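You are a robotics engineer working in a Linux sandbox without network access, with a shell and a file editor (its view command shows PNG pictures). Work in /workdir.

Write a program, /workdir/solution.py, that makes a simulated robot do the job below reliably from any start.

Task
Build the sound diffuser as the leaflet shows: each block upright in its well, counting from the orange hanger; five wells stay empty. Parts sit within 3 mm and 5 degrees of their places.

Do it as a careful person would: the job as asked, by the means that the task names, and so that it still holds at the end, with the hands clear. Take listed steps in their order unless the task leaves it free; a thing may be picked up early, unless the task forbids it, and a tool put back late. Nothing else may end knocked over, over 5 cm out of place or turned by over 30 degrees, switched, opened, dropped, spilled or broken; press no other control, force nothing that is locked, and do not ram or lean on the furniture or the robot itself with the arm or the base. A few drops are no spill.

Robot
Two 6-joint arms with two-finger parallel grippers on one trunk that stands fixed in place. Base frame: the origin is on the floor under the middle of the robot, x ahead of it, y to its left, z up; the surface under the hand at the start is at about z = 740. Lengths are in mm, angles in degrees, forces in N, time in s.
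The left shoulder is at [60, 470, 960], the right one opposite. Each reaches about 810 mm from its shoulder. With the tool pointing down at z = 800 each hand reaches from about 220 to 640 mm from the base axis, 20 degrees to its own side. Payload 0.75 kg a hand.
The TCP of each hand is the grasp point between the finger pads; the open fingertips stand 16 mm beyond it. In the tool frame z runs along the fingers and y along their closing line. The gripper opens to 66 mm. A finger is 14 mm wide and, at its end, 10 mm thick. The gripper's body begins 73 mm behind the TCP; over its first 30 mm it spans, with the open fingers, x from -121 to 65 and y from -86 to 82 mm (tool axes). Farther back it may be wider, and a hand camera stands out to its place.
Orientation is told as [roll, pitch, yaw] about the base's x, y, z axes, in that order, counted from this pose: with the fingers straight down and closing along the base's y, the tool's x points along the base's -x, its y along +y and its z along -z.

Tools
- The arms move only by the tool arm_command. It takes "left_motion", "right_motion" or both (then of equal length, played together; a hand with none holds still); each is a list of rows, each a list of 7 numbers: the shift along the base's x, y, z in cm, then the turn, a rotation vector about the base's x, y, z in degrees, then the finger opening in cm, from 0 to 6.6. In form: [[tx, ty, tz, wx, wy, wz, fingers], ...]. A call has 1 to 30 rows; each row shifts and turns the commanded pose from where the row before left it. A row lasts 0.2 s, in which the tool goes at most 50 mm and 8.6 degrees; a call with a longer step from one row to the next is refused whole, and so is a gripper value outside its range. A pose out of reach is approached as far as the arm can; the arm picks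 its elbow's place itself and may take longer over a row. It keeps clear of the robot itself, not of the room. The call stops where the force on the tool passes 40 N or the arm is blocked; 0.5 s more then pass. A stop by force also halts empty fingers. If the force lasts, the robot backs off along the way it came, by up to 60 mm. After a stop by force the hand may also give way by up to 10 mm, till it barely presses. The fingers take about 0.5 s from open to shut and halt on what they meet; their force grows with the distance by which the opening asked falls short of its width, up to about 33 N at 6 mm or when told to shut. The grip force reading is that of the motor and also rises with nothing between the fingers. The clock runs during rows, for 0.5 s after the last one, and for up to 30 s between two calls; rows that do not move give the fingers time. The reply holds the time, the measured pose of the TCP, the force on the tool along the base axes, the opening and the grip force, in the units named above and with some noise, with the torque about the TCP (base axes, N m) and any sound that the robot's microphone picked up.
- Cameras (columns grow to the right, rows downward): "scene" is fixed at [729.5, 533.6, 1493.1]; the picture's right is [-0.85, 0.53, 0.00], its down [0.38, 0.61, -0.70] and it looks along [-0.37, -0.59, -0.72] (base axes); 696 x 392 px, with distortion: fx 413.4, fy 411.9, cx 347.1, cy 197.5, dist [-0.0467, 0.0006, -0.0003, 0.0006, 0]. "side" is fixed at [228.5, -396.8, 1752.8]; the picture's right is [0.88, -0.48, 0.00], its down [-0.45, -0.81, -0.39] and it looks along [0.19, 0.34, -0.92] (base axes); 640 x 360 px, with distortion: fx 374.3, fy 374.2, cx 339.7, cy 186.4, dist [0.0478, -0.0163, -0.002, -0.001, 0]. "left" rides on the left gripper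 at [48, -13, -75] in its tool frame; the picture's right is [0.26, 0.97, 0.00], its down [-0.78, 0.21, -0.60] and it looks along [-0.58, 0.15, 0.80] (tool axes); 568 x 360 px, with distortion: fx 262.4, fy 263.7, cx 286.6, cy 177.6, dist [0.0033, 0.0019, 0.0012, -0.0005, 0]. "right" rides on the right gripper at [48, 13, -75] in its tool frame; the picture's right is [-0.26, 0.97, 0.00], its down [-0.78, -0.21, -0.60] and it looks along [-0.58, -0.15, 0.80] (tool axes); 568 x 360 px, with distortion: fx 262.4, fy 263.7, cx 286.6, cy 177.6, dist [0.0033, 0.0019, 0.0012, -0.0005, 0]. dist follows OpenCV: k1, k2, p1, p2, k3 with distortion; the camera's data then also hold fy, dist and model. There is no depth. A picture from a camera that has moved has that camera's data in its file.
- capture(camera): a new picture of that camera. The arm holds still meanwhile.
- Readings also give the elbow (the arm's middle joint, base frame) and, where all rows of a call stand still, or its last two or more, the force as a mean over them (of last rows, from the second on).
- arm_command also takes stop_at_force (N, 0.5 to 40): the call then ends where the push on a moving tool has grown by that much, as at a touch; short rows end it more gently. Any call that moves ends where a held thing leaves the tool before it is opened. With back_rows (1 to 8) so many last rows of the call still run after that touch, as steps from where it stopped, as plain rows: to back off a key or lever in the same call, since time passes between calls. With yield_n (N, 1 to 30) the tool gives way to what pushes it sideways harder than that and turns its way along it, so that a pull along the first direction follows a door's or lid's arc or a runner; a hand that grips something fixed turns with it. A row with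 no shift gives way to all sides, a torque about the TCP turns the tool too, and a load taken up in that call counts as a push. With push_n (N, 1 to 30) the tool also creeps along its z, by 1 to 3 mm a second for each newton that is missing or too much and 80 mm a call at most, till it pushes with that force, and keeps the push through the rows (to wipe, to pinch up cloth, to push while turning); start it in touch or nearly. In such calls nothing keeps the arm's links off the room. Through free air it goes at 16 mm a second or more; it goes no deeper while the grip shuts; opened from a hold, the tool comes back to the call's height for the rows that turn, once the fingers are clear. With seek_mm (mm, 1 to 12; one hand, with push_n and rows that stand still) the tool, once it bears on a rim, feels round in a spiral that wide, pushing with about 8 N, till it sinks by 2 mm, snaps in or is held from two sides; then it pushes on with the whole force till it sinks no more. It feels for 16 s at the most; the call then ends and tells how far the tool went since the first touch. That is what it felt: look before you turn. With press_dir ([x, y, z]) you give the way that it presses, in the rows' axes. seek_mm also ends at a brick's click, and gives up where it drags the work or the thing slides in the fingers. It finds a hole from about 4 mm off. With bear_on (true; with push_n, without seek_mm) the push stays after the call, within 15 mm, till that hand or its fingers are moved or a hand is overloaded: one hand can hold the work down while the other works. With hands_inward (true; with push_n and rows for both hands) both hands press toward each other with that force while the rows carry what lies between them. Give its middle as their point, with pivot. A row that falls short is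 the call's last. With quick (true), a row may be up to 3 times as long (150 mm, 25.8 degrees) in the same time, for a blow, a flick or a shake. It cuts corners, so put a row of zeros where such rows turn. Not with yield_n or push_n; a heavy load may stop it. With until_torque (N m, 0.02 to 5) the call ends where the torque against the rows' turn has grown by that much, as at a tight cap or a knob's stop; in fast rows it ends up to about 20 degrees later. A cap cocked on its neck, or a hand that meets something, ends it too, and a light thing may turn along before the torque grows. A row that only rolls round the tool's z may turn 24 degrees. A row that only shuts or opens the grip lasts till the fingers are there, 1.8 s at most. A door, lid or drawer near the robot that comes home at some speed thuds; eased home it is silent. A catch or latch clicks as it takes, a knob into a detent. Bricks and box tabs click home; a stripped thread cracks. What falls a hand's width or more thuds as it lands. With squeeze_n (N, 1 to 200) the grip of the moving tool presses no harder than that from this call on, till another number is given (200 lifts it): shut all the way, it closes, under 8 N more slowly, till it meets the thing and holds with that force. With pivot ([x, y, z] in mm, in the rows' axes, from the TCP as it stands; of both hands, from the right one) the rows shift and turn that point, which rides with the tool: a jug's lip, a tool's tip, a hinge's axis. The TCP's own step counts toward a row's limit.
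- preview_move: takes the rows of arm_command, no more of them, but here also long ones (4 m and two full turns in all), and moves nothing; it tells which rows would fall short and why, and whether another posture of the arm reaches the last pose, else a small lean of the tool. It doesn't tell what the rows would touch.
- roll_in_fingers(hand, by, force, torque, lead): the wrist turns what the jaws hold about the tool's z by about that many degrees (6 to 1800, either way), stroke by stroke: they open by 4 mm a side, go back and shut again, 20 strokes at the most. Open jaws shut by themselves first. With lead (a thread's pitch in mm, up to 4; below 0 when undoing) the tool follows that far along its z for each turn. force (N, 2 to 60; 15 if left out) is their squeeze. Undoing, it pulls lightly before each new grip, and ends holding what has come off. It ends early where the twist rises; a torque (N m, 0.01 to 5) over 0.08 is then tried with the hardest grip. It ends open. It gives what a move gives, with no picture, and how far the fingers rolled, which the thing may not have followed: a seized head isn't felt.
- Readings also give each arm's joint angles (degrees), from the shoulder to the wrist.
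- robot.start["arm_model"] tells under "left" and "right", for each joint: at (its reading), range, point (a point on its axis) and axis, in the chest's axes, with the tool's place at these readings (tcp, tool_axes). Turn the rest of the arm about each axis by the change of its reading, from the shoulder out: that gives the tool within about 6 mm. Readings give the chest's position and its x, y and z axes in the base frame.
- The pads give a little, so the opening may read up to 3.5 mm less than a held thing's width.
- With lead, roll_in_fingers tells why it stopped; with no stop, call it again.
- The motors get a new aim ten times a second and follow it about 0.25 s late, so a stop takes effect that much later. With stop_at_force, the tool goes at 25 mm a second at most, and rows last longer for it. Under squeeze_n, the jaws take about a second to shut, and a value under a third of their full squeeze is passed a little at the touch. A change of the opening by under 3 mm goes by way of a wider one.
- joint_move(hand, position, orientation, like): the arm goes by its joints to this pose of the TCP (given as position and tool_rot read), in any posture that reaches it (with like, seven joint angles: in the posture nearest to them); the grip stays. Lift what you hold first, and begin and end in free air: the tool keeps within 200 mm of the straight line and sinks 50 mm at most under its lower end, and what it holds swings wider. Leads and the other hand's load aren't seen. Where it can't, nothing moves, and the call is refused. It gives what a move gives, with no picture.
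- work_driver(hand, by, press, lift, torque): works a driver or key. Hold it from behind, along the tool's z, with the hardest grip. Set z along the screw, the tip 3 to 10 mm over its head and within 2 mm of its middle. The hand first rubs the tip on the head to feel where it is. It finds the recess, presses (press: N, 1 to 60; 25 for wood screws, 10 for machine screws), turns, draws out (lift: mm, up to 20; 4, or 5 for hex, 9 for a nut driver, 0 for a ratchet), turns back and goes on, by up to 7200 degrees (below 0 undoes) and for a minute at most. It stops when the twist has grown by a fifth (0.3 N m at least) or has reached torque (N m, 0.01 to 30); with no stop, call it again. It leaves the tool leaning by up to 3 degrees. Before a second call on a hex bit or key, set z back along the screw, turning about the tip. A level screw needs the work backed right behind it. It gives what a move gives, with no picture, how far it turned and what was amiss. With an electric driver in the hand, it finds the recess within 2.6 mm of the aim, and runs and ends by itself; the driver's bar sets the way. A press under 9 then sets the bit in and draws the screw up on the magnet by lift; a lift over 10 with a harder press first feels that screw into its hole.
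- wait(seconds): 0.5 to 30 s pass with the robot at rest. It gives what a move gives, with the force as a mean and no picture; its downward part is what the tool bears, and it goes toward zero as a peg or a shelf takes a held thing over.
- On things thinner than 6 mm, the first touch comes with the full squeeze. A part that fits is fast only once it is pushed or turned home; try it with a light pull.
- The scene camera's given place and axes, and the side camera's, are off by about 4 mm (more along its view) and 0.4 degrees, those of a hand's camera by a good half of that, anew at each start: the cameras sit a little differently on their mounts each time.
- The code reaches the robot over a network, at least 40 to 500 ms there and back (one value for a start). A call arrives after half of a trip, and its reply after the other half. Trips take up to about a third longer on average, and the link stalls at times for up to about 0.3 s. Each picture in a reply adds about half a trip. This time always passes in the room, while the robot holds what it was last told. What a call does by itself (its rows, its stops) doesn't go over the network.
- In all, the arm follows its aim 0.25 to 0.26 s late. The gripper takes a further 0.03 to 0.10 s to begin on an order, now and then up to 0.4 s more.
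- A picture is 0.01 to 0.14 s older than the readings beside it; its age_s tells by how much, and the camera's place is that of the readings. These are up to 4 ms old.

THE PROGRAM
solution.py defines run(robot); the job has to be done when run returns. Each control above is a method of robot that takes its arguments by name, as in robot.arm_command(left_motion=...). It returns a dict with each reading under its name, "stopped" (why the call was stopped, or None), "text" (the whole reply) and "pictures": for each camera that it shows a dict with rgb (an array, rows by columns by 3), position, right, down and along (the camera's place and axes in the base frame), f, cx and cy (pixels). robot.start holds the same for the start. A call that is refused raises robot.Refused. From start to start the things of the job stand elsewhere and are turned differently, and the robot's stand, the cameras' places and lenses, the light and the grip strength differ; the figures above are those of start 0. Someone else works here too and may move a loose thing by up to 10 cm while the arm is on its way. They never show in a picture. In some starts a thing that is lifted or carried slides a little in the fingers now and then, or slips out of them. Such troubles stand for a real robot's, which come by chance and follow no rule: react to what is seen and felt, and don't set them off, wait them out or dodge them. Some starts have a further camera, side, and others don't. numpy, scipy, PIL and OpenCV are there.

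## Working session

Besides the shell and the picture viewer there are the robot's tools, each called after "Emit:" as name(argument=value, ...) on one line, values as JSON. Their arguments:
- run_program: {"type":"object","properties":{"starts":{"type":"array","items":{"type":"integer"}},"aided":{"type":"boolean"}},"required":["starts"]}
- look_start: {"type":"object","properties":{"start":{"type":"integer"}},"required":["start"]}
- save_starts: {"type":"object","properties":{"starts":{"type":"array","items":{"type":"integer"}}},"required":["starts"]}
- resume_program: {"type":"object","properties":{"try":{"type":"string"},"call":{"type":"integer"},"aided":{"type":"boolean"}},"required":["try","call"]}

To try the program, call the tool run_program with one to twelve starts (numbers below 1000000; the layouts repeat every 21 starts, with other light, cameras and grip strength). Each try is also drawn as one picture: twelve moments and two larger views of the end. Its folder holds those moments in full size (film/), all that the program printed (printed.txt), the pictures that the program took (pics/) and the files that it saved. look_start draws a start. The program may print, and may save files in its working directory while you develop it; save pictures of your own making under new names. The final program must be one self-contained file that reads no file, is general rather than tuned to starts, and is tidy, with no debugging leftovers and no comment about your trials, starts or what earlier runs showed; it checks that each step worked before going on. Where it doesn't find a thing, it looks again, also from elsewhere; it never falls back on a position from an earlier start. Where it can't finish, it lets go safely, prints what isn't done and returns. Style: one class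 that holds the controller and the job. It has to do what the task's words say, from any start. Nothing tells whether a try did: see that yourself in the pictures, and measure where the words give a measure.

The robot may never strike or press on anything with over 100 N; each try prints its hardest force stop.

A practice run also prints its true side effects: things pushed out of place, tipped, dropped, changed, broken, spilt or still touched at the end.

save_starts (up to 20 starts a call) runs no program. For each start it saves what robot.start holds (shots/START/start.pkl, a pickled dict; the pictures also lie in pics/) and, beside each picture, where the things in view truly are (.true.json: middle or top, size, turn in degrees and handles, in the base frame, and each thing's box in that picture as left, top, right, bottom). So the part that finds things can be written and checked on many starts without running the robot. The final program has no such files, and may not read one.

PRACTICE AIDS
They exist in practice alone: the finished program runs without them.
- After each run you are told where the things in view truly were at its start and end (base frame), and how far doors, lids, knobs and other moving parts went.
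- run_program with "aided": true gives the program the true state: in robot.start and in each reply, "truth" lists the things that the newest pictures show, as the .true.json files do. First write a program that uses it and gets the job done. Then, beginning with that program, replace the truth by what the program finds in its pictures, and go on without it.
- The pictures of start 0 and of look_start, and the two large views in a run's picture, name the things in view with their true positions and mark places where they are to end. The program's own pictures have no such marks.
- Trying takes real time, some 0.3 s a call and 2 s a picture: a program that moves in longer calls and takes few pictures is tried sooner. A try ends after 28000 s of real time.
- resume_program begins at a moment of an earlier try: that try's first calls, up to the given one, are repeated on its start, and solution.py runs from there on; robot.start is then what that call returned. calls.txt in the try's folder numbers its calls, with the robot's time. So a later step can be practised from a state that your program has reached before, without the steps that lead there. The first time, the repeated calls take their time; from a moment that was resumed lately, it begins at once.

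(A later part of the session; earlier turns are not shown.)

View /workdir/runs/033_start76/film.png

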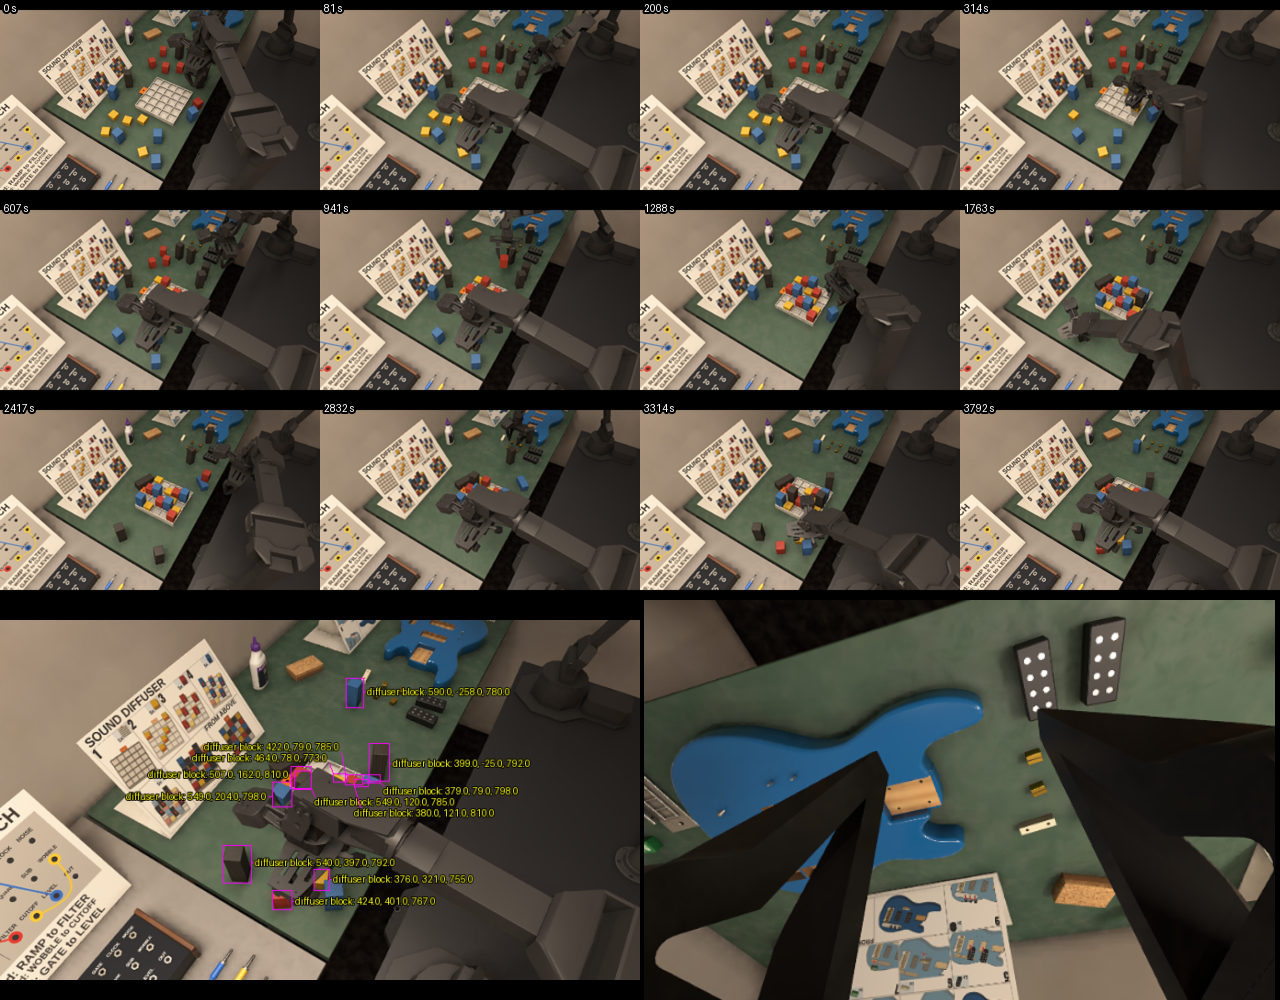

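```bash
cd /workdir; ls; ls dev dev/src; cmp solution.py dev/final_v2.py && echo same; wc -l solution.py
```

```text
dev
pics
runs
shots
solution.py
start0
dev:
__pycache__
allplan.py
ba.py
ba2.py
br.py
build.py
cal.pkl
calfit.py
calfit2.py
col.py
core.py
dbg.py
det.py
diag.py
dr.py
drops.json
dv.py
e1.py
ed.py
ex.py
fall.py
far.py
fe.py
fg.py
fh.py
fi.py
final_v2.py
fj.py
found_0.pkl
found_1.pkl
found_2.pkl
found_20.pkl
found_3.pkl
found_7.pkl
geo1.py
geo2.pkl
geo2.py
ins.py
lib.py
mem.py
o1.txt
o2.txt
ol.py
plansim.py
pv.py
recal.py
rp.py
rr.py
sheet.py
sl.py
src
src_ctx2
src_ctx3
src_ctx4
src_ctx5
src_ctx7
src_ctx9
sv.py
sv2.py
t_drag.py
tr.py
tr1.py
trayloc.py
trays.pkl
truth.pkl
votes.py
vv.py
ww.py
z.png
z.py

dev/src:
a_geometry.py
b_vision.py
c_class.py
d_job.py
same
1605 solution.py
```

```bash
cd /workdir; cat solution.py | sed -n 1,520p
```

```text
"""Builds the sound diffuser: twenty blocks go upright into the wells of the frame, as the leaflet shows.

Each arm is calibrated on the frame's lattice with its own camera, so all places are known relative to the frame.
Lengths are in mm and angles in degrees; poses are 4 x 4 matrices.
"""
from collections import Counter
from functools import partial
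from itertools import product
from types import SimpleNamespace as Record

import cv2
import numpy as np
from scipy.ndimage import gaussian_filter1d
from scipy.optimize import least_squares
from scipy.spatial.transform import Rotation

# The job: colours in the leaflet's order, and its plan from above, the hanger's row first.
HEIGHT = {'yellow': 30.0, 'red': 55.0, 'blue': 80.0, 'black': 105.0}
PLAN = (('blue', None, 'red', 'black', 'yellow'),
        ('yellow', 'black', 'blue', None, 'red'),
        ('black', 'red', None, 'yellow', 'blue'),
        (None, 'blue', 'yellow', 'red', 'black'),
        ('red', 'yellow', 'black', 'blue', None))
WELLS = {colour: [(row, line.index(colour)) for row, line in enumerate(PLAN)] for colour in HEIGHT}
WIDTH, ROUNDING, SHRINK = 38.0, 2.0, 0.2
PITCH, WALL, DEPTH = 42.2, 3.0, 11.0
TABLE, RIM = 740.0, 769.0

# Every body is a box known by its colour: the blocks, the frame, its hanger, and the robot's stand with room round it.
SIZE = {'white': (214, 214, 29), 'orange': (24, 42, 29), 'grey': (600, 1200, 160),
        **{colour: (WIDTH, WIDTH, height) for colour, height in HEIGHT.items()}}
FRAME_PARTS = {'white': (0, 0, -14.5), 'orange': (119, 0, -14.5)}
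STAND = (-100, 0, 775)

# Hands and their loads travel above this height.
FLOOR = 880.0

# A block enters its well lowest corner first: how it leans, how far back from the well's corner it starts, how deep it dips,
# and how far it is twisted to and fro as it goes in.
LEAN, SET_BACK, DIP, TWIST = 6.0, 2.2, 2.3, 2.2

# How often the job is taken up again, how often it is gone through to the end, and how many moves it may take each time.
ROUNDS, PASSES, MOVES = 20, 4, 60

# The map of the table.
CELL = 4.0
GRID = np.stack(np.meshgrid(np.arange(200, 1000, CELL), np.arange(-700, 700, CELL), [TABLE], indexing='ij'), -1)[:, :, 0]

# The robot.
SIDE = {'left': -1, 'right': 1}
UPPER_ARM, FOREARM, HAND = np.array([60.0, 0.0, 300.0]), 300.0, 199.7
REACH = 603.5
OPEN, AJAR, SHUT = 66.0, 54.0, 28.0
DOWN = np.diag([-1.0, 1.0, -1.0])
FINGER = np.array([(x, y, z) for z, xs, ys in ((16, (-5, 5), (0, 5)), (-35, (-18, 19), (0, 24)), (-55, (-20, 28), (0, 27)))
                   for x in xs for y in ys], float)
# For keeping clear: sections through a finger (z, x from, x to, thickness), and boxes round the rail, two cameras and the wrist.
FINGER_SECTIONS = ((16, -7, 7, 10), (0, -10, 10, 14), (-17, -14, 15, 19), (-35, -19, 20, 24), (-73, -24, 32, 28))
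HAND_BOXES = (((-27, 27), (-88, 88), (-106, -71)), ((25, 66), (-29, 29), (-106, -71)),
              ((-124, -25), (-30, 30), (-160, -88)), ((-40, 40), (-48, 48), (-240, -100)))
# Spread of an arm's errors: joint offsets, bending per N m, place and lean of its foot, camera place and turn on its mount.
ERROR_SPREAD = np.r_[[4.0] * 6, [0.6] * 4, [12.0] * 3, [0.6] * 2, 2.0, 2.0, 5.0, [0.25] * 3]

# How far each soft joint's order must lead it: per N m of gravity, and against friction.
SAG = np.array([0, -0.21, -0.25, -0.75, -0.35, 0])
FRICTION = np.array([0.3, 0.7, 0.42, 0.13, 0.1, 0.32])

# Postures for looking at the frame: heading toward the other arm's side, tilt and height of the TCP.
CALIBRATION = ((45, 0, 1010), (45, -18, 990), (0, 0, 960), (-30, 10, 930), (0, 30, 915), (20, -10, 910), (45, 35, 950),
               (45, 15, 905), (90, 30, 915), (90, 0, 960), (120, 0, 920), (70, -10, 905))

# Looks over the table: ahead of the frame, toward the arm's own side, heading toward the other side, tilt.
SURVEY = ((-150, 50, 15, 5), (-130, 130, 80, -5), (-150, 280, 0, 0), (-110, 330, -55, 0), (40, 300, -45, 0), (170, 330, 0, 0),
          (20, 250, 40, -10), (180, 130, 20, 5))

# Looks at the frame past a held block: heading, tilt and how far to the side of the picture the frame lies.
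GLANCES = ((-10, 0, 0.62), (20, 0, 0.62), (90, 0, -0.62), (-35, 5, 0.62), (60, -10, -0.62))

# Looks down between the blocks in the frame: ahead of its middle, toward the arm's own side, heading and tilt.
INSPECTION = ((0, 0, 45, 0), (0, 0, 100, -10), (-42, -42, 150, -15), (42, 42, 150, -15))

# Grips that the planner weighs. A block that well tilted fingers grip askew turns square as they close,
# which brings far ones within reach.
TILTS = np.r_[-50:45:5, 45:63:2.5, 65, 70]
SKEWS = (0, -10, 10, -20, 20, -28, 28)

# How many poses of the hand it weighs at once, which bounds the memory it takes.
BATCH = 600

# What it charges for setting a block down on the way, moving another one aside, a degree of skew, a way in that has failed,
# and pushing a block in place of lifting it.
RELAY_COST, BLOCKER_COST, SKEW_COST, SNAG_COST, SWEEP_COST = 2.0, 2.6, 0.07, 1.5, 15.0

# Doubt about a block's pose along and about its own axes.
STANDING = (8, 8, 0.5, 0.01, 0.01, 15)
FALLEN = (8, 8, 8, 10, 10, 10)
GRIPPED = (4, 2, 2, 0.2, 0.3, 0.5)
HELD = (2, 0.3, 2, 0.2, 1.8, 0.3)
SEATED = (1.5, 1.5, 5, 3, 3, 2)

# The turns that leave a block as it is.
SYMMETRIES = np.array([[[cos, -sin * flip, 0, 0], [sin, cos * flip, 0, 0], [0, 0, flip, 0], [0, 0, 0, 1]]
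                       for flip in (1, -1) for cos, sin in ((1, 0), (0, 1), (-1, 0), (0, -1))], float)

MAT, OTHER, HIDDEN = 0, 5, 6
LABEL = {colour: index + 1 for index, colour in enumerate(HEIGHT)}


# ---------------------------------------------------------------------------------------------------- geometry

def spin(axis, angle):
    """Rotation matrices about a coordinate axis."""
    angle = np.radians(angle)
    i, j = (axis + 1) % 3, (axis + 2) % 3
    rot = np.zeros(np.shape(angle) + (3, 3))
    rot[..., axis, axis] = 1
    rot[..., i, i] = rot[..., j, j] = np.cos(angle)
    rot[..., j, i] = np.sin(angle)
    rot[..., i, j] = -np.sin(angle)
    return rot


def pose(place=(0, 0, 0), rot=np.eye(3)):
    out = np.zeros(np.broadcast_shapes(np.shape(place)[:-1], rot.shape[:-2]) + (4, 4))
    out[..., :3, :3], out[..., :3, 3], out[..., 3, 3] = rot, place, 1
    return out


def twist_pose(twist):
    """Pose from a shift and a rotation vector."""
    twist = np.asarray(twist, float)
    return pose(twist[..., :3], Rotation.from_rotvec(np.radians(twist[..., 3:])).as_matrix())


def pose_twist(frame):
    return np.concatenate([frame[..., :3, 3], np.degrees(Rotation.from_matrix(frame[..., :3, :3]).as_rotvec())], -1)


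def inv(frame):
    rot = np.swapaxes(frame[..., :3, :3], -1, -2)
    return pose(-(rot @ frame[..., :3, 3:])[..., 0], rot)


def carry(frame, points):
    return np.asarray(points, float) @ np.swapaxes(frame[..., :3, :3], -1, -2) + frame[..., None, :3, 3]


def raised(frame, height):
    return pose(np.multiply.outer(height, (0, 0, 1))) @ frame


def tool_rot(yaw, tilt):
    """Fingers closing on a level line and leaning by tilt toward the heading yaw."""
    return spin(2, yaw) @ spin(1, -np.asarray(tilt, float)) @ DOWN


def between(start, end, share):
    """Poses on the straight way from start to end."""
    turn = Rotation.from_matrix(end[:3, :3] @ start[:3, :3].T).as_rotvec()
    return pose(start[:3, 3] + share[:, None] * (end[:3, 3] - start[:3, 3]),
                Rotation.from_rotvec(share[:, None] * turn).as_matrix() @ start[:3, :3])


def eased(count):
    return (1 - np.cos(np.pi * np.arange(1, count + 1) / count)) / 2


def grasp(colour, tilt):
    """Pose of the tool in an upright block's frame, gripping its top above the next lower colour."""
    depth = 15.0 if colour == 'yellow' else 20.0
    cos, sin = np.cos(np.radians(tilt)), np.sin(np.radians(tilt))
    back = 7 * sin + np.clip(0.6 * (np.asarray(tilt) - 30), 0, 9)
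    return pose(np.stack([-back, 0 * back, HEIGHT[colour] / 2 - depth + 16 * cos + 6 * abs(sin)], -1), tool_rot(0, tilt))


def lying_grasps(colour):
    """Poses of the tool for gripping a block anywhere as it lies with its x downward, and how unsafe each is."""
    places = np.linspace(-1, 1, 5) * (HEIGHT[colour] / 2 - 9)
    tilt, along, depth = np.array(list(product(range(20, 161, 10), places, (6, 11, 18, 28)))).T
    holds = pose(np.c_[depth - WIDTH / 2, 0 * depth, along], tool_rot(0, tilt)) @ pose((0, 0, -16))
    return holds, 9 * np.exp(-depth / 6) + abs(holds[:, 2, 3]) / 60


def box_corners(half):
    return np.array(list(product((-1, 1), repeat=3))) * half


def half_size(colour):
    return np.array(SIZE[colour]) / 2


def corners_of(block):
    return carry(block.pose, box_corners(half_size(block.colour)))


def in_well(well, colour, quarter=0, corner=(0, 0), back=0.0, depth=DEPTH, lean=0.0):
    """Pose of a block on the frame, leaning over one lower corner that lies back from its place and depth under the rim."""
    toward = np.r_[corner, 0]
    tip = np.r_[(2 - np.array(well)) * PITCH + np.multiply(corner, WIDTH / 2 - back), -depth]
    return (twist_pose(np.r_[tip, -lean * toward[1], lean * toward[0], 0])
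            @ pose((0, 0, HEIGHT[colour] / 2) - toward * WIDTH / 2, spin(2, 90 * np.asarray(quarter))))


def hand_parts(opening):
    """The corners of convex bodies that enclose the hand, in the tool's frame."""
    rings = [[(x, opening / 2 + y, z) for x in xs for y in (0, thick)] for z, *xs, thick in FINGER_SECTIONS]
    finger = np.array([lower + upper for lower, upper in zip(rings, rings[1:])])
    return np.concatenate([finger, finger * [1, -1, 1], [list(product(*box)) for box in HAND_BOXES]])


def box_gaps(tools, parts, boxes, halves):
    """Gap between the hand at each of its poses and each box, at least."""
    local = inv(boxes) @ tools[:, None]
    gaps = np.full(local.shape[:2], 99.0)
    near = np.linalg.norm(local[..., :3, 3] - 80 * local[..., :3, 2], axis=-1) < 190 + np.linalg.norm(halves, axis=1)
    local, half = local[near], halves[near.nonzero()[1], None]
    points = carry(local, parts.swapaxes(0, 1).reshape(-1, 3)).reshape(len(local), 8, len(parts), 3)
    centre, extent = inv(local)[:, None, :3, 3], half @ abs(local[:, :3, :3])
    gaps[near] = np.max([points.min(1) - half, -half - points.max(1),
                         parts.min(1) - centre - extent, centre - extent - parts.max(1)], axis=(0, 3)).min(1)
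    return gaps


# -------------------------------------------------------------------------------------------------- kinematics

def links(q):
    """Joint axes and joint places relative to the shoulder, and the tool's rotation."""
    waist = spin(2, q[..., 0])
    upper = waist @ spin(1, q[..., 1])
    fore = upper @ spin(1, q[..., 2])
    rolled = fore @ spin(2, q[..., 3])
    tool = rolled @ spin(1, q[..., 4]) @ spin(2, q[..., 5])
    elbow = upper @ UPPER_ARM
    wrist = elbow + fore[..., 2] * FOREARM
    axes = np.stack([waist[..., 2], waist[..., 1], waist[..., 1], fore[..., 2], rolled[..., 1], tool[..., 2]], -2)
    return axes, np.stack([0 * elbow, 0 * elbow, elbow, wrist, wrist, wrist], -2), tool


def forward(shoulder, q):
    _, places, tool = links(q)
    return pose(shoulder + places[..., 5, :] + tool[..., 2] * HAND, tool)


def arm_angles(wrist):
    """Waist, shoulder and elbow angles for a place of the wrist relative to the shoulder, elbow up."""
    upper, kink = np.linalg.norm(UPPER_ARM), np.arctan2(UPPER_ARM[0], UPPER_ARM[2])
    bend = np.arccos(np.clip(((wrist ** 2).sum(-1) - upper ** 2 - FOREARM ** 2) / (2 * upper * FOREARM), -1, 1))
    lean = np.arctan2(np.hypot(wrist[..., 0], wrist[..., 1]), wrist[..., 2])
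    lean = lean - np.arctan2(FOREARM * np.sin(bend), upper + FOREARM * np.cos(bend))
    return np.degrees(np.stack([np.arctan2(wrist[..., 1], wrist[..., 0]), lean - kink, bend + kink], -1))


def backward(shoulder, tool):
    q = arm_angles(tool[..., :3, 3] - tool[..., :3, 2] * HAND - shoulder)
    rest = np.swapaxes(spin(2, q[..., 0]) @ spin(1, q[..., 1] + q[..., 2]), -1, -2) @ tool[..., :3, :3]
    wrist = [np.arctan2(rest[..., 1, 2], rest[..., 0, 2]), np.arccos(np.clip(rest[..., 2, 2], -1, 1)),
             np.arctan2(rest[..., 2, 1], -rest[..., 2, 0])]
    return np.concatenate([q, np.degrees(np.stack(wrist, -1))], -1)


def gravity(q, load=0.0):
    """Torque (N m) that the arm's weight and a load (kg) put on each joint."""
    axes, places, tool = links(q)
    elbow, wrist = places[..., 2, :], places[..., 3, :]
    masses = ((0.8, elbow / 2, 2), (0.75, 0.4 * elbow + 0.6 * wrist, 3), (0.9, wrist + tool @ [-15.0, 0, 90], 6),
              (np.asarray(load)[..., None], wrist + tool[..., 2] * HAND, 6))
    return sum(mass * (np.cross(centre[..., None, :] - places, [0, 0, -9.81e-3]) * axes).sum(-1) * (np.arange(6) < count)
               for mass, centre, count in masses)


def joint_errors(errors, q, load):
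    return errors[:6] + np.r_[0, errors[6:10], 0] * gravity(q + errors[:6], load)


def foot(shoulder, errors):
    return twist_pose(np.r_[shoulder + errors[10:13], errors[13:15], 0])


def correction(shoulder, errors, q, load):
    """What takes a pose as the motors read it to the true one."""
    return foot(shoulder, errors) @ forward(0, q + joint_errors(errors, q, load)) @ inv(forward(shoulder, q))


def jacobian(shoulder, q, frame):
    """Twist of a frame that rides on the tool, in its own axes, for one degree of each joint."""
    axes, places, _ = links(q)
    rot = frame[:3, :3]
    return np.r_[(np.radians(np.cross(axes, frame[:3, 3] - shoulder - places)) @ rot).T, (axes @ rot).T]


# ------------------------------------------------------------------------------------------------------ vision

def camera_pose(picture):
    u, _, vt = np.linalg.svd(np.array([picture['right'], picture['down'], picture['along']], float).T)
    return pose(picture['position'], u @ vt)


def undistorted(picture):
    lens = np.array([[picture['f'], 0, picture['cx']], [0, picture.get('fy', picture['f']), picture['cy']], [0, 0, 1]])
    rgb = np.ascontiguousarray(picture['rgb'])
    maps = cv2.initUndistortRectifyMap(lens, np.array(picture.get('dist', [0] * 5), float), None, lens,
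                                       rgb.shape[1::-1], cv2.CV_32FC1)
    return cv2.remap(rgb, *maps, cv2.INTER_CUBIC, borderMode=cv2.BORDER_REPLICATE), lens


def to_pixels(view, local):
    return local[..., :2] / np.maximum(local[..., 2:], 1.0) * np.diag(view.lens)[:2] + view.lens[:2, 2]


def project(view, points):
    return to_pixels(view, (points - view.pose[:3, 3]) @ view.pose[:3, :3])


def sample(image, pixels, outside=None):
    """Interpolated values of an image; with outside, the nearest values and that one beyond the border."""
    flat = np.clip(pixels, -1e4, 1e4).reshape(-1, 2).astype(np.float32)
    padded = np.r_[flat, np.zeros((1024 - len(flat) % 1024, 2), np.float32)].reshape(-1, 1024, 2)
    if outside is None:
        values = cv2.remap(image, padded, None, cv2.INTER_LINEAR, borderMode=cv2.BORDER_REPLICATE)
    else:
        values = cv2.remap(image, padded, None, cv2.INTER_NEAREST, borderValue=outside)
    return values.reshape((-1,) + image.shape[2:])[:len(flat)].reshape(pixels.shape[:-1] + image.shape[2:])


def on_map(layer, points):
    return sample(layer.astype(np.float32), ((points[..., :2] - GRID[0, 0, :2]) / CELL)[..., ::-1])


def disc(radius):
    return cv2.getStructuringElement(cv2.MORPH_ELLIPSE, (2 * int(radius / CELL) + 1,) * 2)


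def paint(image, view, points, value):
    """Fills the outline of a convex body."""
    hull = cv2.convexHull(np.round(np.clip(project(view, points), -2e4, 2e4) * 8).astype(np.int32))
    cv2.fillConvexPoly(image, hull, value, shift=3)


def log_colours(rgb):
    return np.log(cv2.GaussianBlur(rgb.astype(np.float32), (0, 0), 0.8) + 3)


def mat_samples(rgb):
    colours = log_colours(rgb)[::4, ::4].reshape(-1, 3)
    red, green, blue = colours.T
    return colours[(red < green - 0.04) & (blue < green - 0.05) & (green > 3.6) & (green < 5.3)]


def classify(rgb, mat):
    """Labels each pixel by its colour relative to that of the green mat."""
    colours = log_colours(rgb) - mat
    light = colours[..., 1]
    red, blue = colours[..., 0] - light, colours[..., 2] - light
    labels = np.full(light.shape, OTHER, np.uint8)
    labels[(abs(red) < 0.13) & (abs(blue) < 0.15) & (light < np.where(np.hypot(red, blue) < 0.08, 0.7, 0.45))] = MAT
    labels[(light < -0.9) | ((red > 0.13) & (blue > -0.15) & (light < 0.05))] = LABEL['black']
    labels[(blue < -0.33) & (red > 0) & (red < 0.6)] = LABEL['yellow']
    labels[(red > 0.6) & (blue > -0.38)] = LABEL['red']
    labels[(blue > 0.25) & (blue > red + 0.2)] = LABEL['blue']
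    return labels


def hidden_by(eye, points, blocks):
    """Which points lie behind one of the blocks."""
    hidden = np.zeros(len(points), bool)
    for block in blocks:
        back, half = inv(block.pose), half_size(block.colour) + 1.0
        start = carry(back, [eye])
        way = carry(back, points) - start + 1e-9
        near, far = (-np.sign(way) * half - start) / way, (np.sign(way) * half - start) / way
        hidden |= np.maximum(near.max(1), 0) < np.minimum(far.min(1), 1)
    return hidden


def lattice_edges(eye):
    """Points on the edges of the frame's walls that show from eye, their tangents and their ways toward the dark."""
    axis, line, face, cell, along, low = np.array(list(product(
        (0, 1), np.arange(-2.5, 3), (-1, 1), range(-2, 3), np.array([-0.28, 0, 0.28]) * PITCH, (0, 1)))).T
    across, tangent = np.eye(3)[axis.astype(int)], np.eye(3)[1 - axis.astype(int)]
    points = across * (line * PITCH + face * WALL / 2)[:, None] + tangent * (cell * PITCH + along)[:, None]
    points[:, 2] = -DEPTH * low
    rise = (eye - points) * DEPTH / (eye - points)[:, 2:]
    out = (rise * across).sum(1) * face
    sharp = np.linalg.norm(eye - points, axis=1) * np.hypot(out, DEPTH) / DEPTH < 280
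    floor_shows = (abs(line + 0.1 * face) < 2.5) & (out > 2.5) & (out < 35) & (abs((rise * tangent).sum(1) + along) < 17)
    keep = np.where(low, floor_shows, sharp | (out > 0))
    return points[keep], tangent[keep], (across * (face * (1 - 2 * low))[:, None])[keep], np.ones(keep.sum(), bool)


def block_edges(half, eye):
    """Points on a block's rounded edges that show from eye, their tangents, their ways outward, and which are on the outline."""
    parts = []
    for axis, a, b in product(range(3), (-1, 1), (-1, 1)):
        tangent, first, second = np.roll(np.eye(3), -axis, 0) * [[1], [a], [b]]
        centre = (first + second) * (half - SHRINK - ROUNDING)
        shown = [(eye - centre) @ face > ROUNDING for face in (first, second)]
        if any(shown):
            bulge = first + second if all(shown) else np.cross(tangent, eye - centre)
            bulge = bulge / np.linalg.norm(bulge) * np.sign(bulge @ (first + second))
            along = np.linspace(3 - half[axis], half[axis] - 3, int(half[axis] / 1.5))[:, None]
            common = np.r_[tangent, first - second if all(shown) else bulge, not all(shown)]
            parts.append(np.c_[centre + ROUNDING * bulge + along * tangent, np.tile(common, (len(along), 1))])
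    table = np.concatenate(parts)
    return table[:, :3], table[:, 3:6], table[:, 6:9], table[:, 9] > 0


def edge_sites(view, frame, edges, others):
    """Where a body's edges should be in a picture, leaving out those that are hidden."""
    points, tangents, ways, outline = edges(carry(inv(frame), [view.pose[:3, 3]])[0])
    world = carry(frame, points)
    pixels = project(view, world)
    tangent = project(view, carry(frame, points + 0.5 * tangents)) - pixels
    normal = tangent[:, ::-1] * [-1, 1] / (np.linalg.norm(tangent, axis=1, keepdims=True) + 1e-9)
    normal *= np.sign(((project(view, carry(frame, points + 0.5 * ways)) - pixels) * normal).sum(1, keepdims=True))
    keep = ((world - view.pose[:3, 3]) @ view.pose[:3, 2] > 15) & (sample(view.labels, pixels, HIDDEN) != HIDDEN)
    keep[keep] = ~hidden_by(view.pose[:3, 3], world[keep], others)
    return points[keep], pixels[keep], normal[keep], outline[keep]


def edge_offsets(image, pixels, normal, reach):
    """Offset and strength of the strongest edge across each site: a fall in a grey image, any step in a coloured one."""
    steps = np.arange(-reach - 1, reach + 1.01, 0.5)
    grid = (pixels[:, None, None] + normal[:, None, None] * steps[:, None, None]
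            + (normal[:, ::-1] * [-1, 1])[:, None, None] * np.arange(-2, 3)[:, None])
    slope = -2 * gaussian_filter1d(sample(image, grid).mean(2), 1.2, axis=1, order=1, mode='nearest')
    if slope.ndim == 3:
        slope = np.linalg.norm(slope, axis=2)
    best, rows = slope[:, 2:-2].argmax(1) + 2, np.arange(len(slope))
    before, peak, after = slope[rows, best - 1], slope[rows, best], slope[rows, best + 1]
    offset = steps[best] + 0.5 * np.clip(0.5 * (before - after) / np.minimum(before - 2 * peak + after, -1e-6), -1, 1)
    return offset, peak * ((peak >= before) & (peak >= after))


def align(frame, spread, edges, views, stages, others):
    """Fits a body's pose to its edges in the views.

    spread is the doubt about frame along and about its own axes. Each stage is (one image per view, reach in pixels,
    strength of a clear edge). Bright things look a little larger than they are, so that is fitted as well.
    """
    prior, back, swell = np.diag(1 / np.r_[spread, 0.5] ** 2), inv(frame), 0.0
    fit = Record(pose=frame, cov=np.diag(np.square(spread)), shown=0, matched=0)
    for images, reach, clear in stages:
        sites, fit.shown, fit.matched = [], 0, 0
        for view, image in zip(views, images):
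            points, pixels, normal, outline = edge_sites(view, fit.pose, edges, others)
            use = outline | (image.ndim == 3)
            if use.any():
                offset, strength = edge_offsets(image, pixels[use], normal[use], reach)
                sites.append((view, points[use], normal[use], (pixels[use] * normal[use]).sum(1) + offset,
                              np.minimum(strength / clear, 1) * (strength > clear / 4), outline[use]))
        if not sites:
            return fit
        weight, outline = (np.concatenate([site[k] for site in sites]) for k in (4, 5))
        for _ in range(4):
            frames = fit.pose @ twist_pose(np.r_[np.zeros((1, 6)), 0.01 * np.eye(6)])
            gaps = np.concatenate([found - (project(view, carry(frames, points)) * normal).sum(-1)
                                   for view, points, normal, found, _, _ in sites], 1)
            gap, slope = gaps[0] - swell * outline, np.c_[(gaps[0] - gaps[1:]).T / 0.01, outline]
            trust = weight / (1 + (4 * gap / reach) ** 2) / 0.6 ** 2
            cov = np.linalg.inv(slope.T @ (slope * trust[:, None]) + prior)
            step = cov @ (slope.T @ (trust * gap) - prior @ np.r_[pose_twist(back @ fit.pose), swell])
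            fit.pose, fit.cov, swell = fit.pose @ twist_pose(step[:6]), cov[:6, :6], swell + step[6]
        fit.shown, fit.matched = len(gap), int(((abs(gap) < 0.8) & (weight > 0)).sum())
    return fit


def frame_from_above(view):
    """Best match of the empty frame in a fixed camera's picture: score and pose."""
    cell, span = 2.0, 75
    xs, ys = np.arange(150, 820, cell), np.arange(-450, 450, cell)
    plan = sample(view.rgb.min(2).astype(np.float32), project(view, np.dstack([*np.meshgrid(xs, ys, indexing='ij'),
                                                                              np.full((len(xs), len(ys)), RIM)])))
    grid = np.dstack(np.meshgrid(*[np.arange(-span, span + 1) * cell] * 2, indexing='ij'))
    best = (-1.0, None)
    for yaw in np.arange(-44, 46, 2.0):
        local = grid @ spin(2, yaw)[:2, :2]
        off_wall = abs(local % PITCH - PITCH / 2).min(2)
        template = (abs(local).max(2) < 2.5 * PITCH + WALL / 2) * (0.6 + np.exp(-off_wall ** 2 / 8))
        _, score, _, (j, i) = cv2.minMaxLoc(cv2.matchTemplate(plan, template.astype(np.float32), cv2.TM_CCOEFF_NORMED))
        if score > best[0]:
            best = (score, pose((xs[i + span], ys[j + span], RIM), spin(2, yaw)))
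    return best


def lattice_lines(*places):
    return PITCH * np.array([(place, along)[::order] + (0,) for order, place, along
                             in product((1, -1), places, np.arange(-2.25, 2.5, 0.5))])


def search_lattice(view, frame, cov, blocks, rng):
    """Rough pose of the frame and the blocks in it in a hand's picture, by a narrowing random search within the doubt cov."""
    grey = cv2.GaussianBlur(view.rgb.min(2).astype(np.float32), (0, 0), 0.7)
    ridges = cv2.morphologyEx(grey, cv2.MORPH_TOPHAT, np.ones((9, 9), np.uint8)) * (view.labels == OTHER)
    ridges = np.minimum(ridges / (np.percentile(ridges[view.labels == OTHER], 85) + 1), 1).astype(np.float32)
    pale = (view.labels == OTHER).astype(np.float32) - (view.labels == MAT)
    cues = [(ridges, lattice_lines(*np.arange(-2.5, 3))), (pale, lattice_lines(-2.3, 2.3)), (-pale, lattice_lines(-2.75, 2.75))]
    cues = [(image, points[~hidden_by(view.pose[:3, 3], carry(frame, points), blocks)]) for image, points in cues]
    for block in blocks:
        top = carry(inv(frame) @ block.pose, box_corners((13, 13, HEIGHT[block.colour] / 2))[1::2])
        cues.append((2 * (view.labels == LABEL[block.colour]).astype(np.float32), top))
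    root, eye = np.linalg.cholesky(cov), inv(view.pose)
    best = np.zeros((1, 6))
    for scale, count, keep, blur, share in ((1.2, 4000, 30, 6, 0), (0.3, 100, 30, 3, 1), (0.15, 100, 20, 2, 2),
                                            (0.08, 100, 10, 1.5, 3), (0.04, 100, 3, 1, 4), (0.015, 100, 1, 1, 4)):
        tries = (best[:, None] + scale * rng.normal(size=(len(best), count, 6))).reshape(-1, 6)
        local = eye @ frame @ twist_pose(tries @ root.T)
        scores = [sample(cv2.GaussianBlur(image, (0, 0), blur), to_pixels(view, carry(local, points))).sum(1)
                  for image, points in cues]
        best = tries[np.argsort(0.5 * (tries ** 2).sum(1) - share * scores[0] - sum(scores[1:]))[:keep]]
    return frame @ twist_pose(best[0] @ root.T)


def fit_lattice(view, frame, spread, others):
    grey = [view.rgb.mean(2, dtype=np.float32)]
    return align(frame, spread, lattice_edges, [view], [(grey, reach, 15) for reach in (4, 2.5, 1.5, 1.5)], others)


def frame_outline_fits(view, frame, blocks):
    """Whether no mat shows within the frame's walls and nothing pale round them, as they would with a lattice a row off."""
    inner, outer = carry(frame, lattice_lines(-2.4, 2.4)), carry(frame, lattice_lines(-3, 3) + [0, 0, TABLE - RIM])
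```

```bash
cd /workdir; sed -n 520,860p solution.py
```

```text
    inner, outer = carry(frame, lattice_lines(-2.4, 2.4)), carry(frame, lattice_lines(-3, 3) + [0, 0, TABLE - RIM])
    body = Record(colour='white', pose=frame @ pose(FRAME_PARTS['white']))
    inner, outer = (sample(view.labels, project(view, points[~hidden_by(view.pose[:3, 3], points, hiding)]), HIDDEN)
                    for points, hiding in ((inner, blocks), (outer, blocks + [body])))
    return (inner == MAT).sum() < 3 and (outer == OTHER).sum() < 5


def orangeness(views, points):
    """How clearly most pictures show orange at each group of points."""
    colours = np.array([sample(log_colours(view.rgb), project(view, points)) for view in views])
    return np.median((-np.diff(colours)).min(-1), axis=(0, 2))


def outline_votes(block, views, others):
    """How many points on a block's outline the pictures bear out, and how many they speak against."""
    own, agree, deny = LABEL[block.colour], 0, 0.0
    for view in views:
        _, pixels, normal, outline = edge_sites(view, block.pose, partial(block_edges, half_size(block.colour)), others)
        inner, outer = (sample(view.labels, (pixels + step * normal)[outline], HIDDEN) for step in (-2.5, 2.5))
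        agree += ((inner == own) & (outer != own)).sum()
        deny += ((inner == MAT) | (inner == OTHER)).sum() + 0.3 * ((inner != HIDDEN) & ((inner != own) | (outer == own))).sum()
    return agree, deny


def fit_block(block, spread, views, others, reaches=(6, 3)):
    """Fits a block to its colour's outline within these reaches, then to its edges; sure tells if the pictures bear it out."""
    half, own = half_size(block.colour), LABEL[block.colour]
    masks = [cv2.GaussianBlur((view.labels == own).astype(np.float32), (0, 0), 0.7) for view in views]
    colours = [np.sqrt(view.rgb.astype(np.float32)) for view in views]
    stages = [(masks, reach, 0.25) for reach in reaches] or [(colours, 5, 0.6), (colours, 3, 0.6)]
    fit = align(block.pose, spread, partial(block_edges, half), views, stages + [(colours, 2, 0.6), (colours, 1.5, 0.6)], others)
    labels = []
    for view in views:
        inner = carry(fit.pose, edge_sites(view, fit.pose, partial(block_edges, half), others)[0] * (1 - 3 / half))
        labels += list(sample(view.labels, project(view, inner[~hidden_by(view.pose[:3, 3], inner, others)]), HIDDEN))
    labels = np.array(labels)
    fit.sure = (labels == own).sum() > 0.55 * (labels != HIDDEN).sum() and fit.matched > max(12, 0.5 * fit.shown)
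    return fit


def fit_held(block, spread, view, others, rng):
    """Fits a block between the fingers where it should be and, unless its edges match well there, from other starts too."""
    ends, best = box_corners(half_size(block.colour) * [0, 0, 1]), None
    for attempt in range(14):
        doubt = np.multiply(spread, [1, 0, 1, 0, 1, 0]) * min(attempt, 2)
        start = Record(colour=block.colour, pose=block.pose @ twist_pose(doubt * rng.normal(size=6)))
        fit = fit_block(start, np.maximum(spread, doubt), [view], others, (12, 6, 3) if attempt % 2 else ())
        fit.slide = np.linalg.norm(carry(fit.pose - block.pose, ends), axis=1).max()
        fit.score = fit.matched / (fit.shown + 3) - 0.015 * fit.slide
        if best is None or fit.score > best.score + 0.04:
            best = fit
        if best.matched > 0.8 * best.shown:
            break
    best.sure = best.matched > max(15, 0.62 * best.shown)
    return best


def sees(view, point, margin=0):
    local = (point - view.pose[:3, 3]) @ view.pose[:3, :3]
    pixel = to_pixels(view, local)
    return local[2] > 15 and (pixel > -margin).all() and (pixel < np.add(view.labels.shape[::-1], margin)).all()


def worth_of(colour):
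    """How much each label speaks for a block of this colour."""
    worth = np.zeros(HIDDEN + 1, np.float32)
    worth[[LABEL[colour], MAT, OTHER]] = 1, -2, -1
    return worth


def likely_places(views, colour, heights, allowed, count):
    """Places on the map where most pictures show this colour at all these heights."""
    levels = []
    for z in heights:
        labels = np.array([sample(view.labels, project(view, GRID[allowed] + [0, 0, z]), HIDDEN) for view in views])
        levels.append(worth_of(colour)[labels].sum(0) / ((labels != HIDDEN).sum(0) + 1.5))
    score = np.zeros(allowed.shape, np.float32)
    score[allowed] = np.min(levels, 0) + levels[-1]
    score = cv2.blur(score, (7, 7))
    for _ in range(count):
        best = GRID[np.unravel_index(score.argmax(), score.shape)]
        if score.max() < 0.1:
            break
        yield best + [0, 0, np.mean(heights)]
        score[np.linalg.norm(GRID - best, axis=2) < 30] = -1


def nearest_views(views, point):
    return sorted((view for view in views if sees(view, point)), key=lambda view: np.linalg.norm(view.pose[:3, 3] - point))[:10]


def likeness(views, colour, poses):
    """How well the pictures' colours agree with a block at each of these poses."""
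    probes = np.array([way for way in product((-1, 0, 1), repeat=3) if any(way[:2])]) * (half_size(colour) - 2)
    points = carry(poses, probes)
    scores = (worth_of(colour)[sample(view.labels, project(view, points), HIDDEN)].sum(1) for view in views)
    return sum(scores, np.zeros(len(poses)))


def fitted(colour, start, spread, views, others):
    block = Record(colour=colour, pose=start, well=None, spread=spread, stuck=False)
    block.pose = fit_block(block, spread, views, others).pose
    block.votes = outline_votes(block, views, others)
    return block


def find_standing(views, colour, place, others):
    """The upright block that fits the pictures best near a place."""
    centre = np.r_[place[:2], TABLE + HEIGHT[colour] / 2]
    views = nearest_views(views, centre)
    shifts = range(-8, 9, 2)
    tries = twist_pose([(*(centre + (x, y, 0)), 0, 0, yaw) for x, y, yaw in product(shifts, shifts, range(0, 90, 10))])
    return fitted(colour, tries[likeness(views, colour, tries).argmax()], STANDING, views, others)


def find_fallen(views, colour, place, others, rng):
    """The block in any pose that fits the pictures best near a place, by a narrowing random search."""
    views = nearest_views(views, place)
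    lying = rng.random(3000) < 0.75
    best = pose(place + np.outer(~lying, (0, 0, HEIGHT[colour] - WIDTH)) / 2,
                spin(2, rng.uniform(0, 180, 3000)) @ spin(1, 90.0 * lying))
    for scale, count, keep in ((10, 2, 30), (5, 100, 20), (3, 100, 10), (1.5, 100, 3), (0.8, 100, 1)):
        tries = np.repeat(best, count, 0) @ twist_pose(scale * rng.normal(size=(len(best) * count, 6)))
        tries = tries[carry(tries, box_corners(half_size(colour)))[..., 2].min(1) > TABLE - 2 - scale]
        best = tries[np.argsort(-likeness(views, colour, tries))[:keep]]
    return fitted(colour, best[0], FALLEN, views, others)


# --------------------------------------------------------------------------------------------------- the robot

class DiffuserBuilder:
    """Controls both arms and does the job. A step that goes wrong raises RuntimeError, and build() recovers from it."""

    def __init__(self, robot):
        self.robot = robot
        self.rng = np.random.default_rng(0)
        self.frame = None
        self.blocks = []
        self.snags = Counter()
        self.mat = None
        self.ground = np.full(GRID.shape[:2], TABLE)
        self.votes = self.room = np.zeros(GRID.shape[:2])
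        self.mat_colours = {name: [mat_samples(picture['rgb'])] for name, picture in robot.start['pictures'].items()}
        self.arms = {}
        for name, side in SIDE.items():
            arm = self.arms[name] = Record(
                name=name, side=side, shoulder=np.array([60.0, -470.0 * side, 960.0]), errors=np.zeros(len(ERROR_SPREAD)),
                error_cov=np.diag(ERROR_SPREAD ** 2), sightings=[], held=None, opening=OPEN, command=None, parked=False,
                drag=np.zeros(6), lead=np.array([0, 0.35, 0.55, 0, 0, 0]))
            self.note(arm, robot.start)
            arm.mount = inv(arm.read) @ camera_pose(robot.start['pictures'][name])

    # ------------------------------------------------------------------------------------------------ moving

    def note(self, arm, reply):
        """Keeps an arm's readings."""
        arm.gap = reply[arm.name + '_finger_gap']
        arm.force = np.array(reply[arm.name + '_force'])
        arm.q = np.delete(np.array(reply[arm.name + '_joint angles'], float), 2) * [arm.side, 1, 1, arm.side, 1, arm.side]
        rot = Rotation.from_euler('xyz', reply[arm.name + '_tool_rot'], degrees=True).as_matrix() @ DOWN
        self.note_pose(arm, pose(reply[arm.name + '_position'], rot))

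    def note_pose(self, arm, read):
        """Keeps the tool's pose as it is read, and sharpens the joint angles with it."""
        steps = jacobian(arm.shoulder, arm.q, read)
        miss = pose_twist(inv(forward(arm.shoulder, arm.q)) @ read)
        arm.q = arm.q + np.linalg.solve(steps.T @ steps + np.eye(6), steps.T @ miss)
        arm.read = read
        if arm.held is not None:
            arm.held.pose = self.tool(arm) @ arm.grip

    @staticmethod
    def load(arm):
        return 0.0 if arm.held is None else 0.6e-6 * WIDTH ** 2 * HEIGHT[arm.held.colour]

    def tool(self, arm):
        """The tool's true pose."""
        return correction(arm.shoulder, arm.errors, arm.q, self.load(arm)) @ arm.read

    def joints_for(self, arm, tool):
        """The readings at which the tool truly has these poses, drawn in toward the shoulder where they are out of reach."""
        tool = inv(foot(arm.shoulder, arm.errors)) @ tool
        wrist = tool[..., :3, 3] - tool[..., :3, 2] * HAND
        share = np.sqrt((REACH ** 2 - wrist[..., 2:] ** 2) / (wrist[..., :2] ** 2).sum(-1, keepdims=True))
        tool[..., :2, 3] -= np.maximum(1 - share, 0) * wrist[..., :2]
        true = backward(0, tool)
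        return true - joint_errors(arm.errors, true - arm.errors[:6], self.load(arm))

    @staticmethod
    def strain(arm, tool):
        """How awkward these poses are for the arm; infinite where it cannot take them."""
        tool = inv(foot(arm.shoulder, arm.errors)) @ tool
        wrist = tool[..., :3, 3] - tool[..., :3, 2] * HAND
        q, stretch = backward(0, tool) - arm.errors[:6], np.linalg.norm(wrist, axis=-1)
        able = ((stretch < REACH - 2) & (np.hypot(wrist[..., 0], wrist[..., 1]) > 170)
                & (q > [-100, -60, 10, -100, 20, -160]).all(-1) & (q < [100, 69.5, 150, 100, 118, 160]).all(-1))
        strain = 0.6 * np.maximum((stretch - 540) / 60, 0) ** 4 + 0.5 * np.maximum((abs(q[..., 5]) - 80) / 60, 0) ** 2
        return np.where(able, strain, np.inf)

    def orders_for(self, arm, q):
        """The joint orders that hold the soft joints at q against gravity and friction."""
        return q + SAG * gravity(q, self.load(arm)) + FRICTION * arm.drag + arm.lead

    def send(self, arm, commands):
        """Plays commanded poses, one a row, splitting steps that are too long."""
        rows, last = [], arm.command
        for command in commands:
            turn = pose_twist(command @ inv(last))[3:]
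            shift = command[:3, 3] - last[:3, 3]
            count = int(max(np.linalg.norm(shift) / 48, np.linalg.norm(turn) / 8.3)) + 1
            rows += [np.r_[shift / 10 / count, turn / count, arm.opening / 10].round(8).tolist()] * count
            last = command
        arm.parked = False
        for first in range(0, len(rows), 30):
            reply = self.robot.arm_command(**{arm.name + '_motion': rows[first:first + 30]})
            self.note(arm, reply)
            if reply['stopped'] or 'out of reach' in reply['text']:
                arm.command = arm.read
                raise RuntimeError(f"the {arm.name} arm fell short: {reply['stopped'] or 'out of reach'}")
        arm.command = last

    def follow(self, arm, start, path, learn):
        """Moves through joint readings, leading each joint by its friction, and learns from where it ends."""
        orders, before = [], start
        for q in path:
            moving = (abs(q - before) > 0.002) & (abs(path[-1] - start) + abs(path[-1] - before) > 0.1)
            arm.drag = np.where(moving, np.sign(q - before), arm.drag)
            orders.append(self.orders_for(arm, q))
            before = q
        self.send(arm, forward(arm.shoulder, np.array(orders)))
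        arm.lead = arm.lead + learn * np.clip(path[-1] - arm.q, -0.6, 0.6)

    def glide(self, arm, *tools, step=10.0, learn=0.3):
        """Goes straight through true poses, by about step mm a row."""
        way = self.tool(arm)[None]
        for tool in tools:
            twist = pose_twist(inv(way[-1]) @ tool)
            count = int(max(np.linalg.norm(twist[:3]) / step, np.linalg.norm(twist[3:]) / 2)) + 3
            way = np.r_[way, between(way[-1], tool, eased(count))]
        path = self.joints_for(arm, way)
        self.follow(arm, path[0], path[1:], learn)

    def shift(self, arm, *steps):
        """Plain shifts of the commanded pose, the finest moves there are as long as no heavy joint turns back."""
        commands = [arm.command]
        for step in steps:
            commands += list(pose(np.outer(eased(int(np.linalg.norm(step) / 2.5) + 2), step)) @ commands[-1])
        self.send(arm, commands[1:])

    def wriggle(self, arm, step, sway):
        """Shifts the held block by step, and level by sway with the wrist alone, twisting it so that it does not stick."""
        wrist = arm.command[:3, 3] - arm.command[:3, 2] * HAND
        base = arm.command[:3, 3] - self.tool(arm)[:3, 3] + arm.held.pose[:3] @ [0, 0, -HEIGHT[arm.held.colour] / 2, 1]
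        swing = np.r_[step, np.degrees([-sway[1], sway[0], 0]) / (base - wrist)[2]]
        swung = pose(wrist) @ twist_pose(np.outer(np.minimum(np.arange(1, 9) / 6, 1), swing)) @ pose(-wrist)
        self.send(arm, swung @ pose(base, spin(2, TWIST * np.tile([1, 0, -1, 0], 2))) @ pose(-base) @ arm.command)

    def settle(self, arm, tool, point, within, step=10.0, tries=5):
        """Goes straight to a pose and corrects it until a point of the tool's frame is at its place; tells if it is."""
        for attempt in range(tries):
            self.glide(arm, tool, step=step, learn=0.5 if attempt else 0.3)
            now = self.tool(arm)
            miss, turn = (carry(now, [point]) - carry(tool, [point]))[0], pose_twist(inv(now) @ tool)[3:]
            if np.hypot(*miss[:2]) < within and abs(miss[2]) < 1.5 * within and np.linalg.norm(turn) < within:
                return True
            if miss[2] > 4 and arm.force[2] > 9:
                break
        return False

    def set_fingers(self, arm, opening):
        arm.opening = opening
        self.send(arm, [arm.command] * 4)

    def jump(self, arm, q):
        """Goes by the joints to q, which makes the commanded pose known."""
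        arm.drag = np.zeros(6)
        command = forward(arm.shoulder, self.orders_for(arm, q))
        turn = Rotation.from_matrix(command[:3, :3] @ DOWN).as_euler('xyz', degrees=True)
        like = np.insert(q * [arm.side, 1, 1, arm.side, 1, arm.side], 2, 0)
        self.note(arm, self.robot.joint_move(hand=arm.name, position=command[:3, 3].tolist(),
                                             orientation=turn.tolist(), like=like.tolist()))
        arm.command = command

    def headroom(self, arm, tools):
        """How far the hand and its load are above the travelling height at these poses."""
        points = hand_parts(OPEN).reshape(-1, 3)
        if arm.held is not None:
            points = np.r_[points, carry(arm.grip, box_corners(half_size(arm.held.colour)))]
        points = carry(tools, points)
        return (points[..., 2] - np.maximum(on_map(self.ground, points) + 15, FLOOR)).min(-1)

    def above(self, arm, tool):
        return raised(tool, max(0.0, -self.headroom(arm, tool)))

    def travel(self, arm, tool):
        """Rises to the travelling height and swings to a pose there, with the other arm out of the way."""
        for other in self.arms.values():
            if other is not arm and not other.parked:
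                self.park(other)
        self.swing(arm, tool)

    def swing(self, arm, tool):
        if self.headroom(arm, self.tool(arm)) < -8:
            self.glide(arm, self.above(arm, self.tool(arm)), step=18)
        ends = np.array([arm.q, self.joints_for(arm, tool)])
        wrists = links(ends)[1][:, 3]
        ends = np.c_[ends[:, 0], np.hypot(wrists[:, 0], wrists[:, 1]), wrists[:, 2], ends[:, 3:]]
        count = int((abs(ends[1] - ends[0]) / [3.2, 32, 32, 5.5, 5.5, 5.5]).max() * 1.3) + 3
        way = ends[0] + eased(count)[:, None] * (ends[1] - ends[0])
        for _ in range(3):
            way[:-1, 1] = np.minimum(way[:-1, 1], np.sqrt(REACH ** 2 - way[:-1, 2] ** 2))
            wrists = np.c_[way[:, 1] * np.cos(np.radians(way[:, 0])), way[:, 1] * np.sin(np.radians(way[:, 0])), way[:, 2]]
            path = np.c_[arm_angles(wrists), way[:, 3:]]
            tools = correction(arm.shoulder, arm.errors, path, 0.0) @ forward(arm.shoulder, path)
            way[:-1, 2] -= np.minimum(self.headroom(arm, tools)[:-1], 0)
        self.follow(arm, arm.q, path, 0.3)

    def park(self, arm, outward=0.0):
        target = pose((300, -(440 + outward) * arm.side, 1050), tool_rot(0, 0))
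        if arm.command is not None:
            self.swing(arm, target)
        self.jump(arm, self.joints_for(arm, target))
        arm.parked = True

    def arms_in_turn(self):
        """Both arms, first the one that is at work."""
        return sorted(self.arms.values(), key=lambda arm: arm.parked)

    # ------------------------------------------------------------------------------------------------ looking

    def picture(self, name):
        """A new labelled picture, with the best known pose of its camera."""
        picture = self.robot.capture(camera=name)['pictures'][name]
        rgb, lens = undistorted(picture)
        view = Record(name=name, rgb=rgb, lens=lens, read=camera_pose(picture), pose=camera_pose(picture))
        if len(self.mat_colours[name]) < 8:
            self.mat_colours[name].append(mat_samples(rgb))
        view.labels = classify(rgb, np.median(np.concatenate(self.mat_colours[name]), 0))
        if name in self.arms:
            arm = self.arms[name]
            self.note_pose(arm, view.read @ inv(arm.mount))
```

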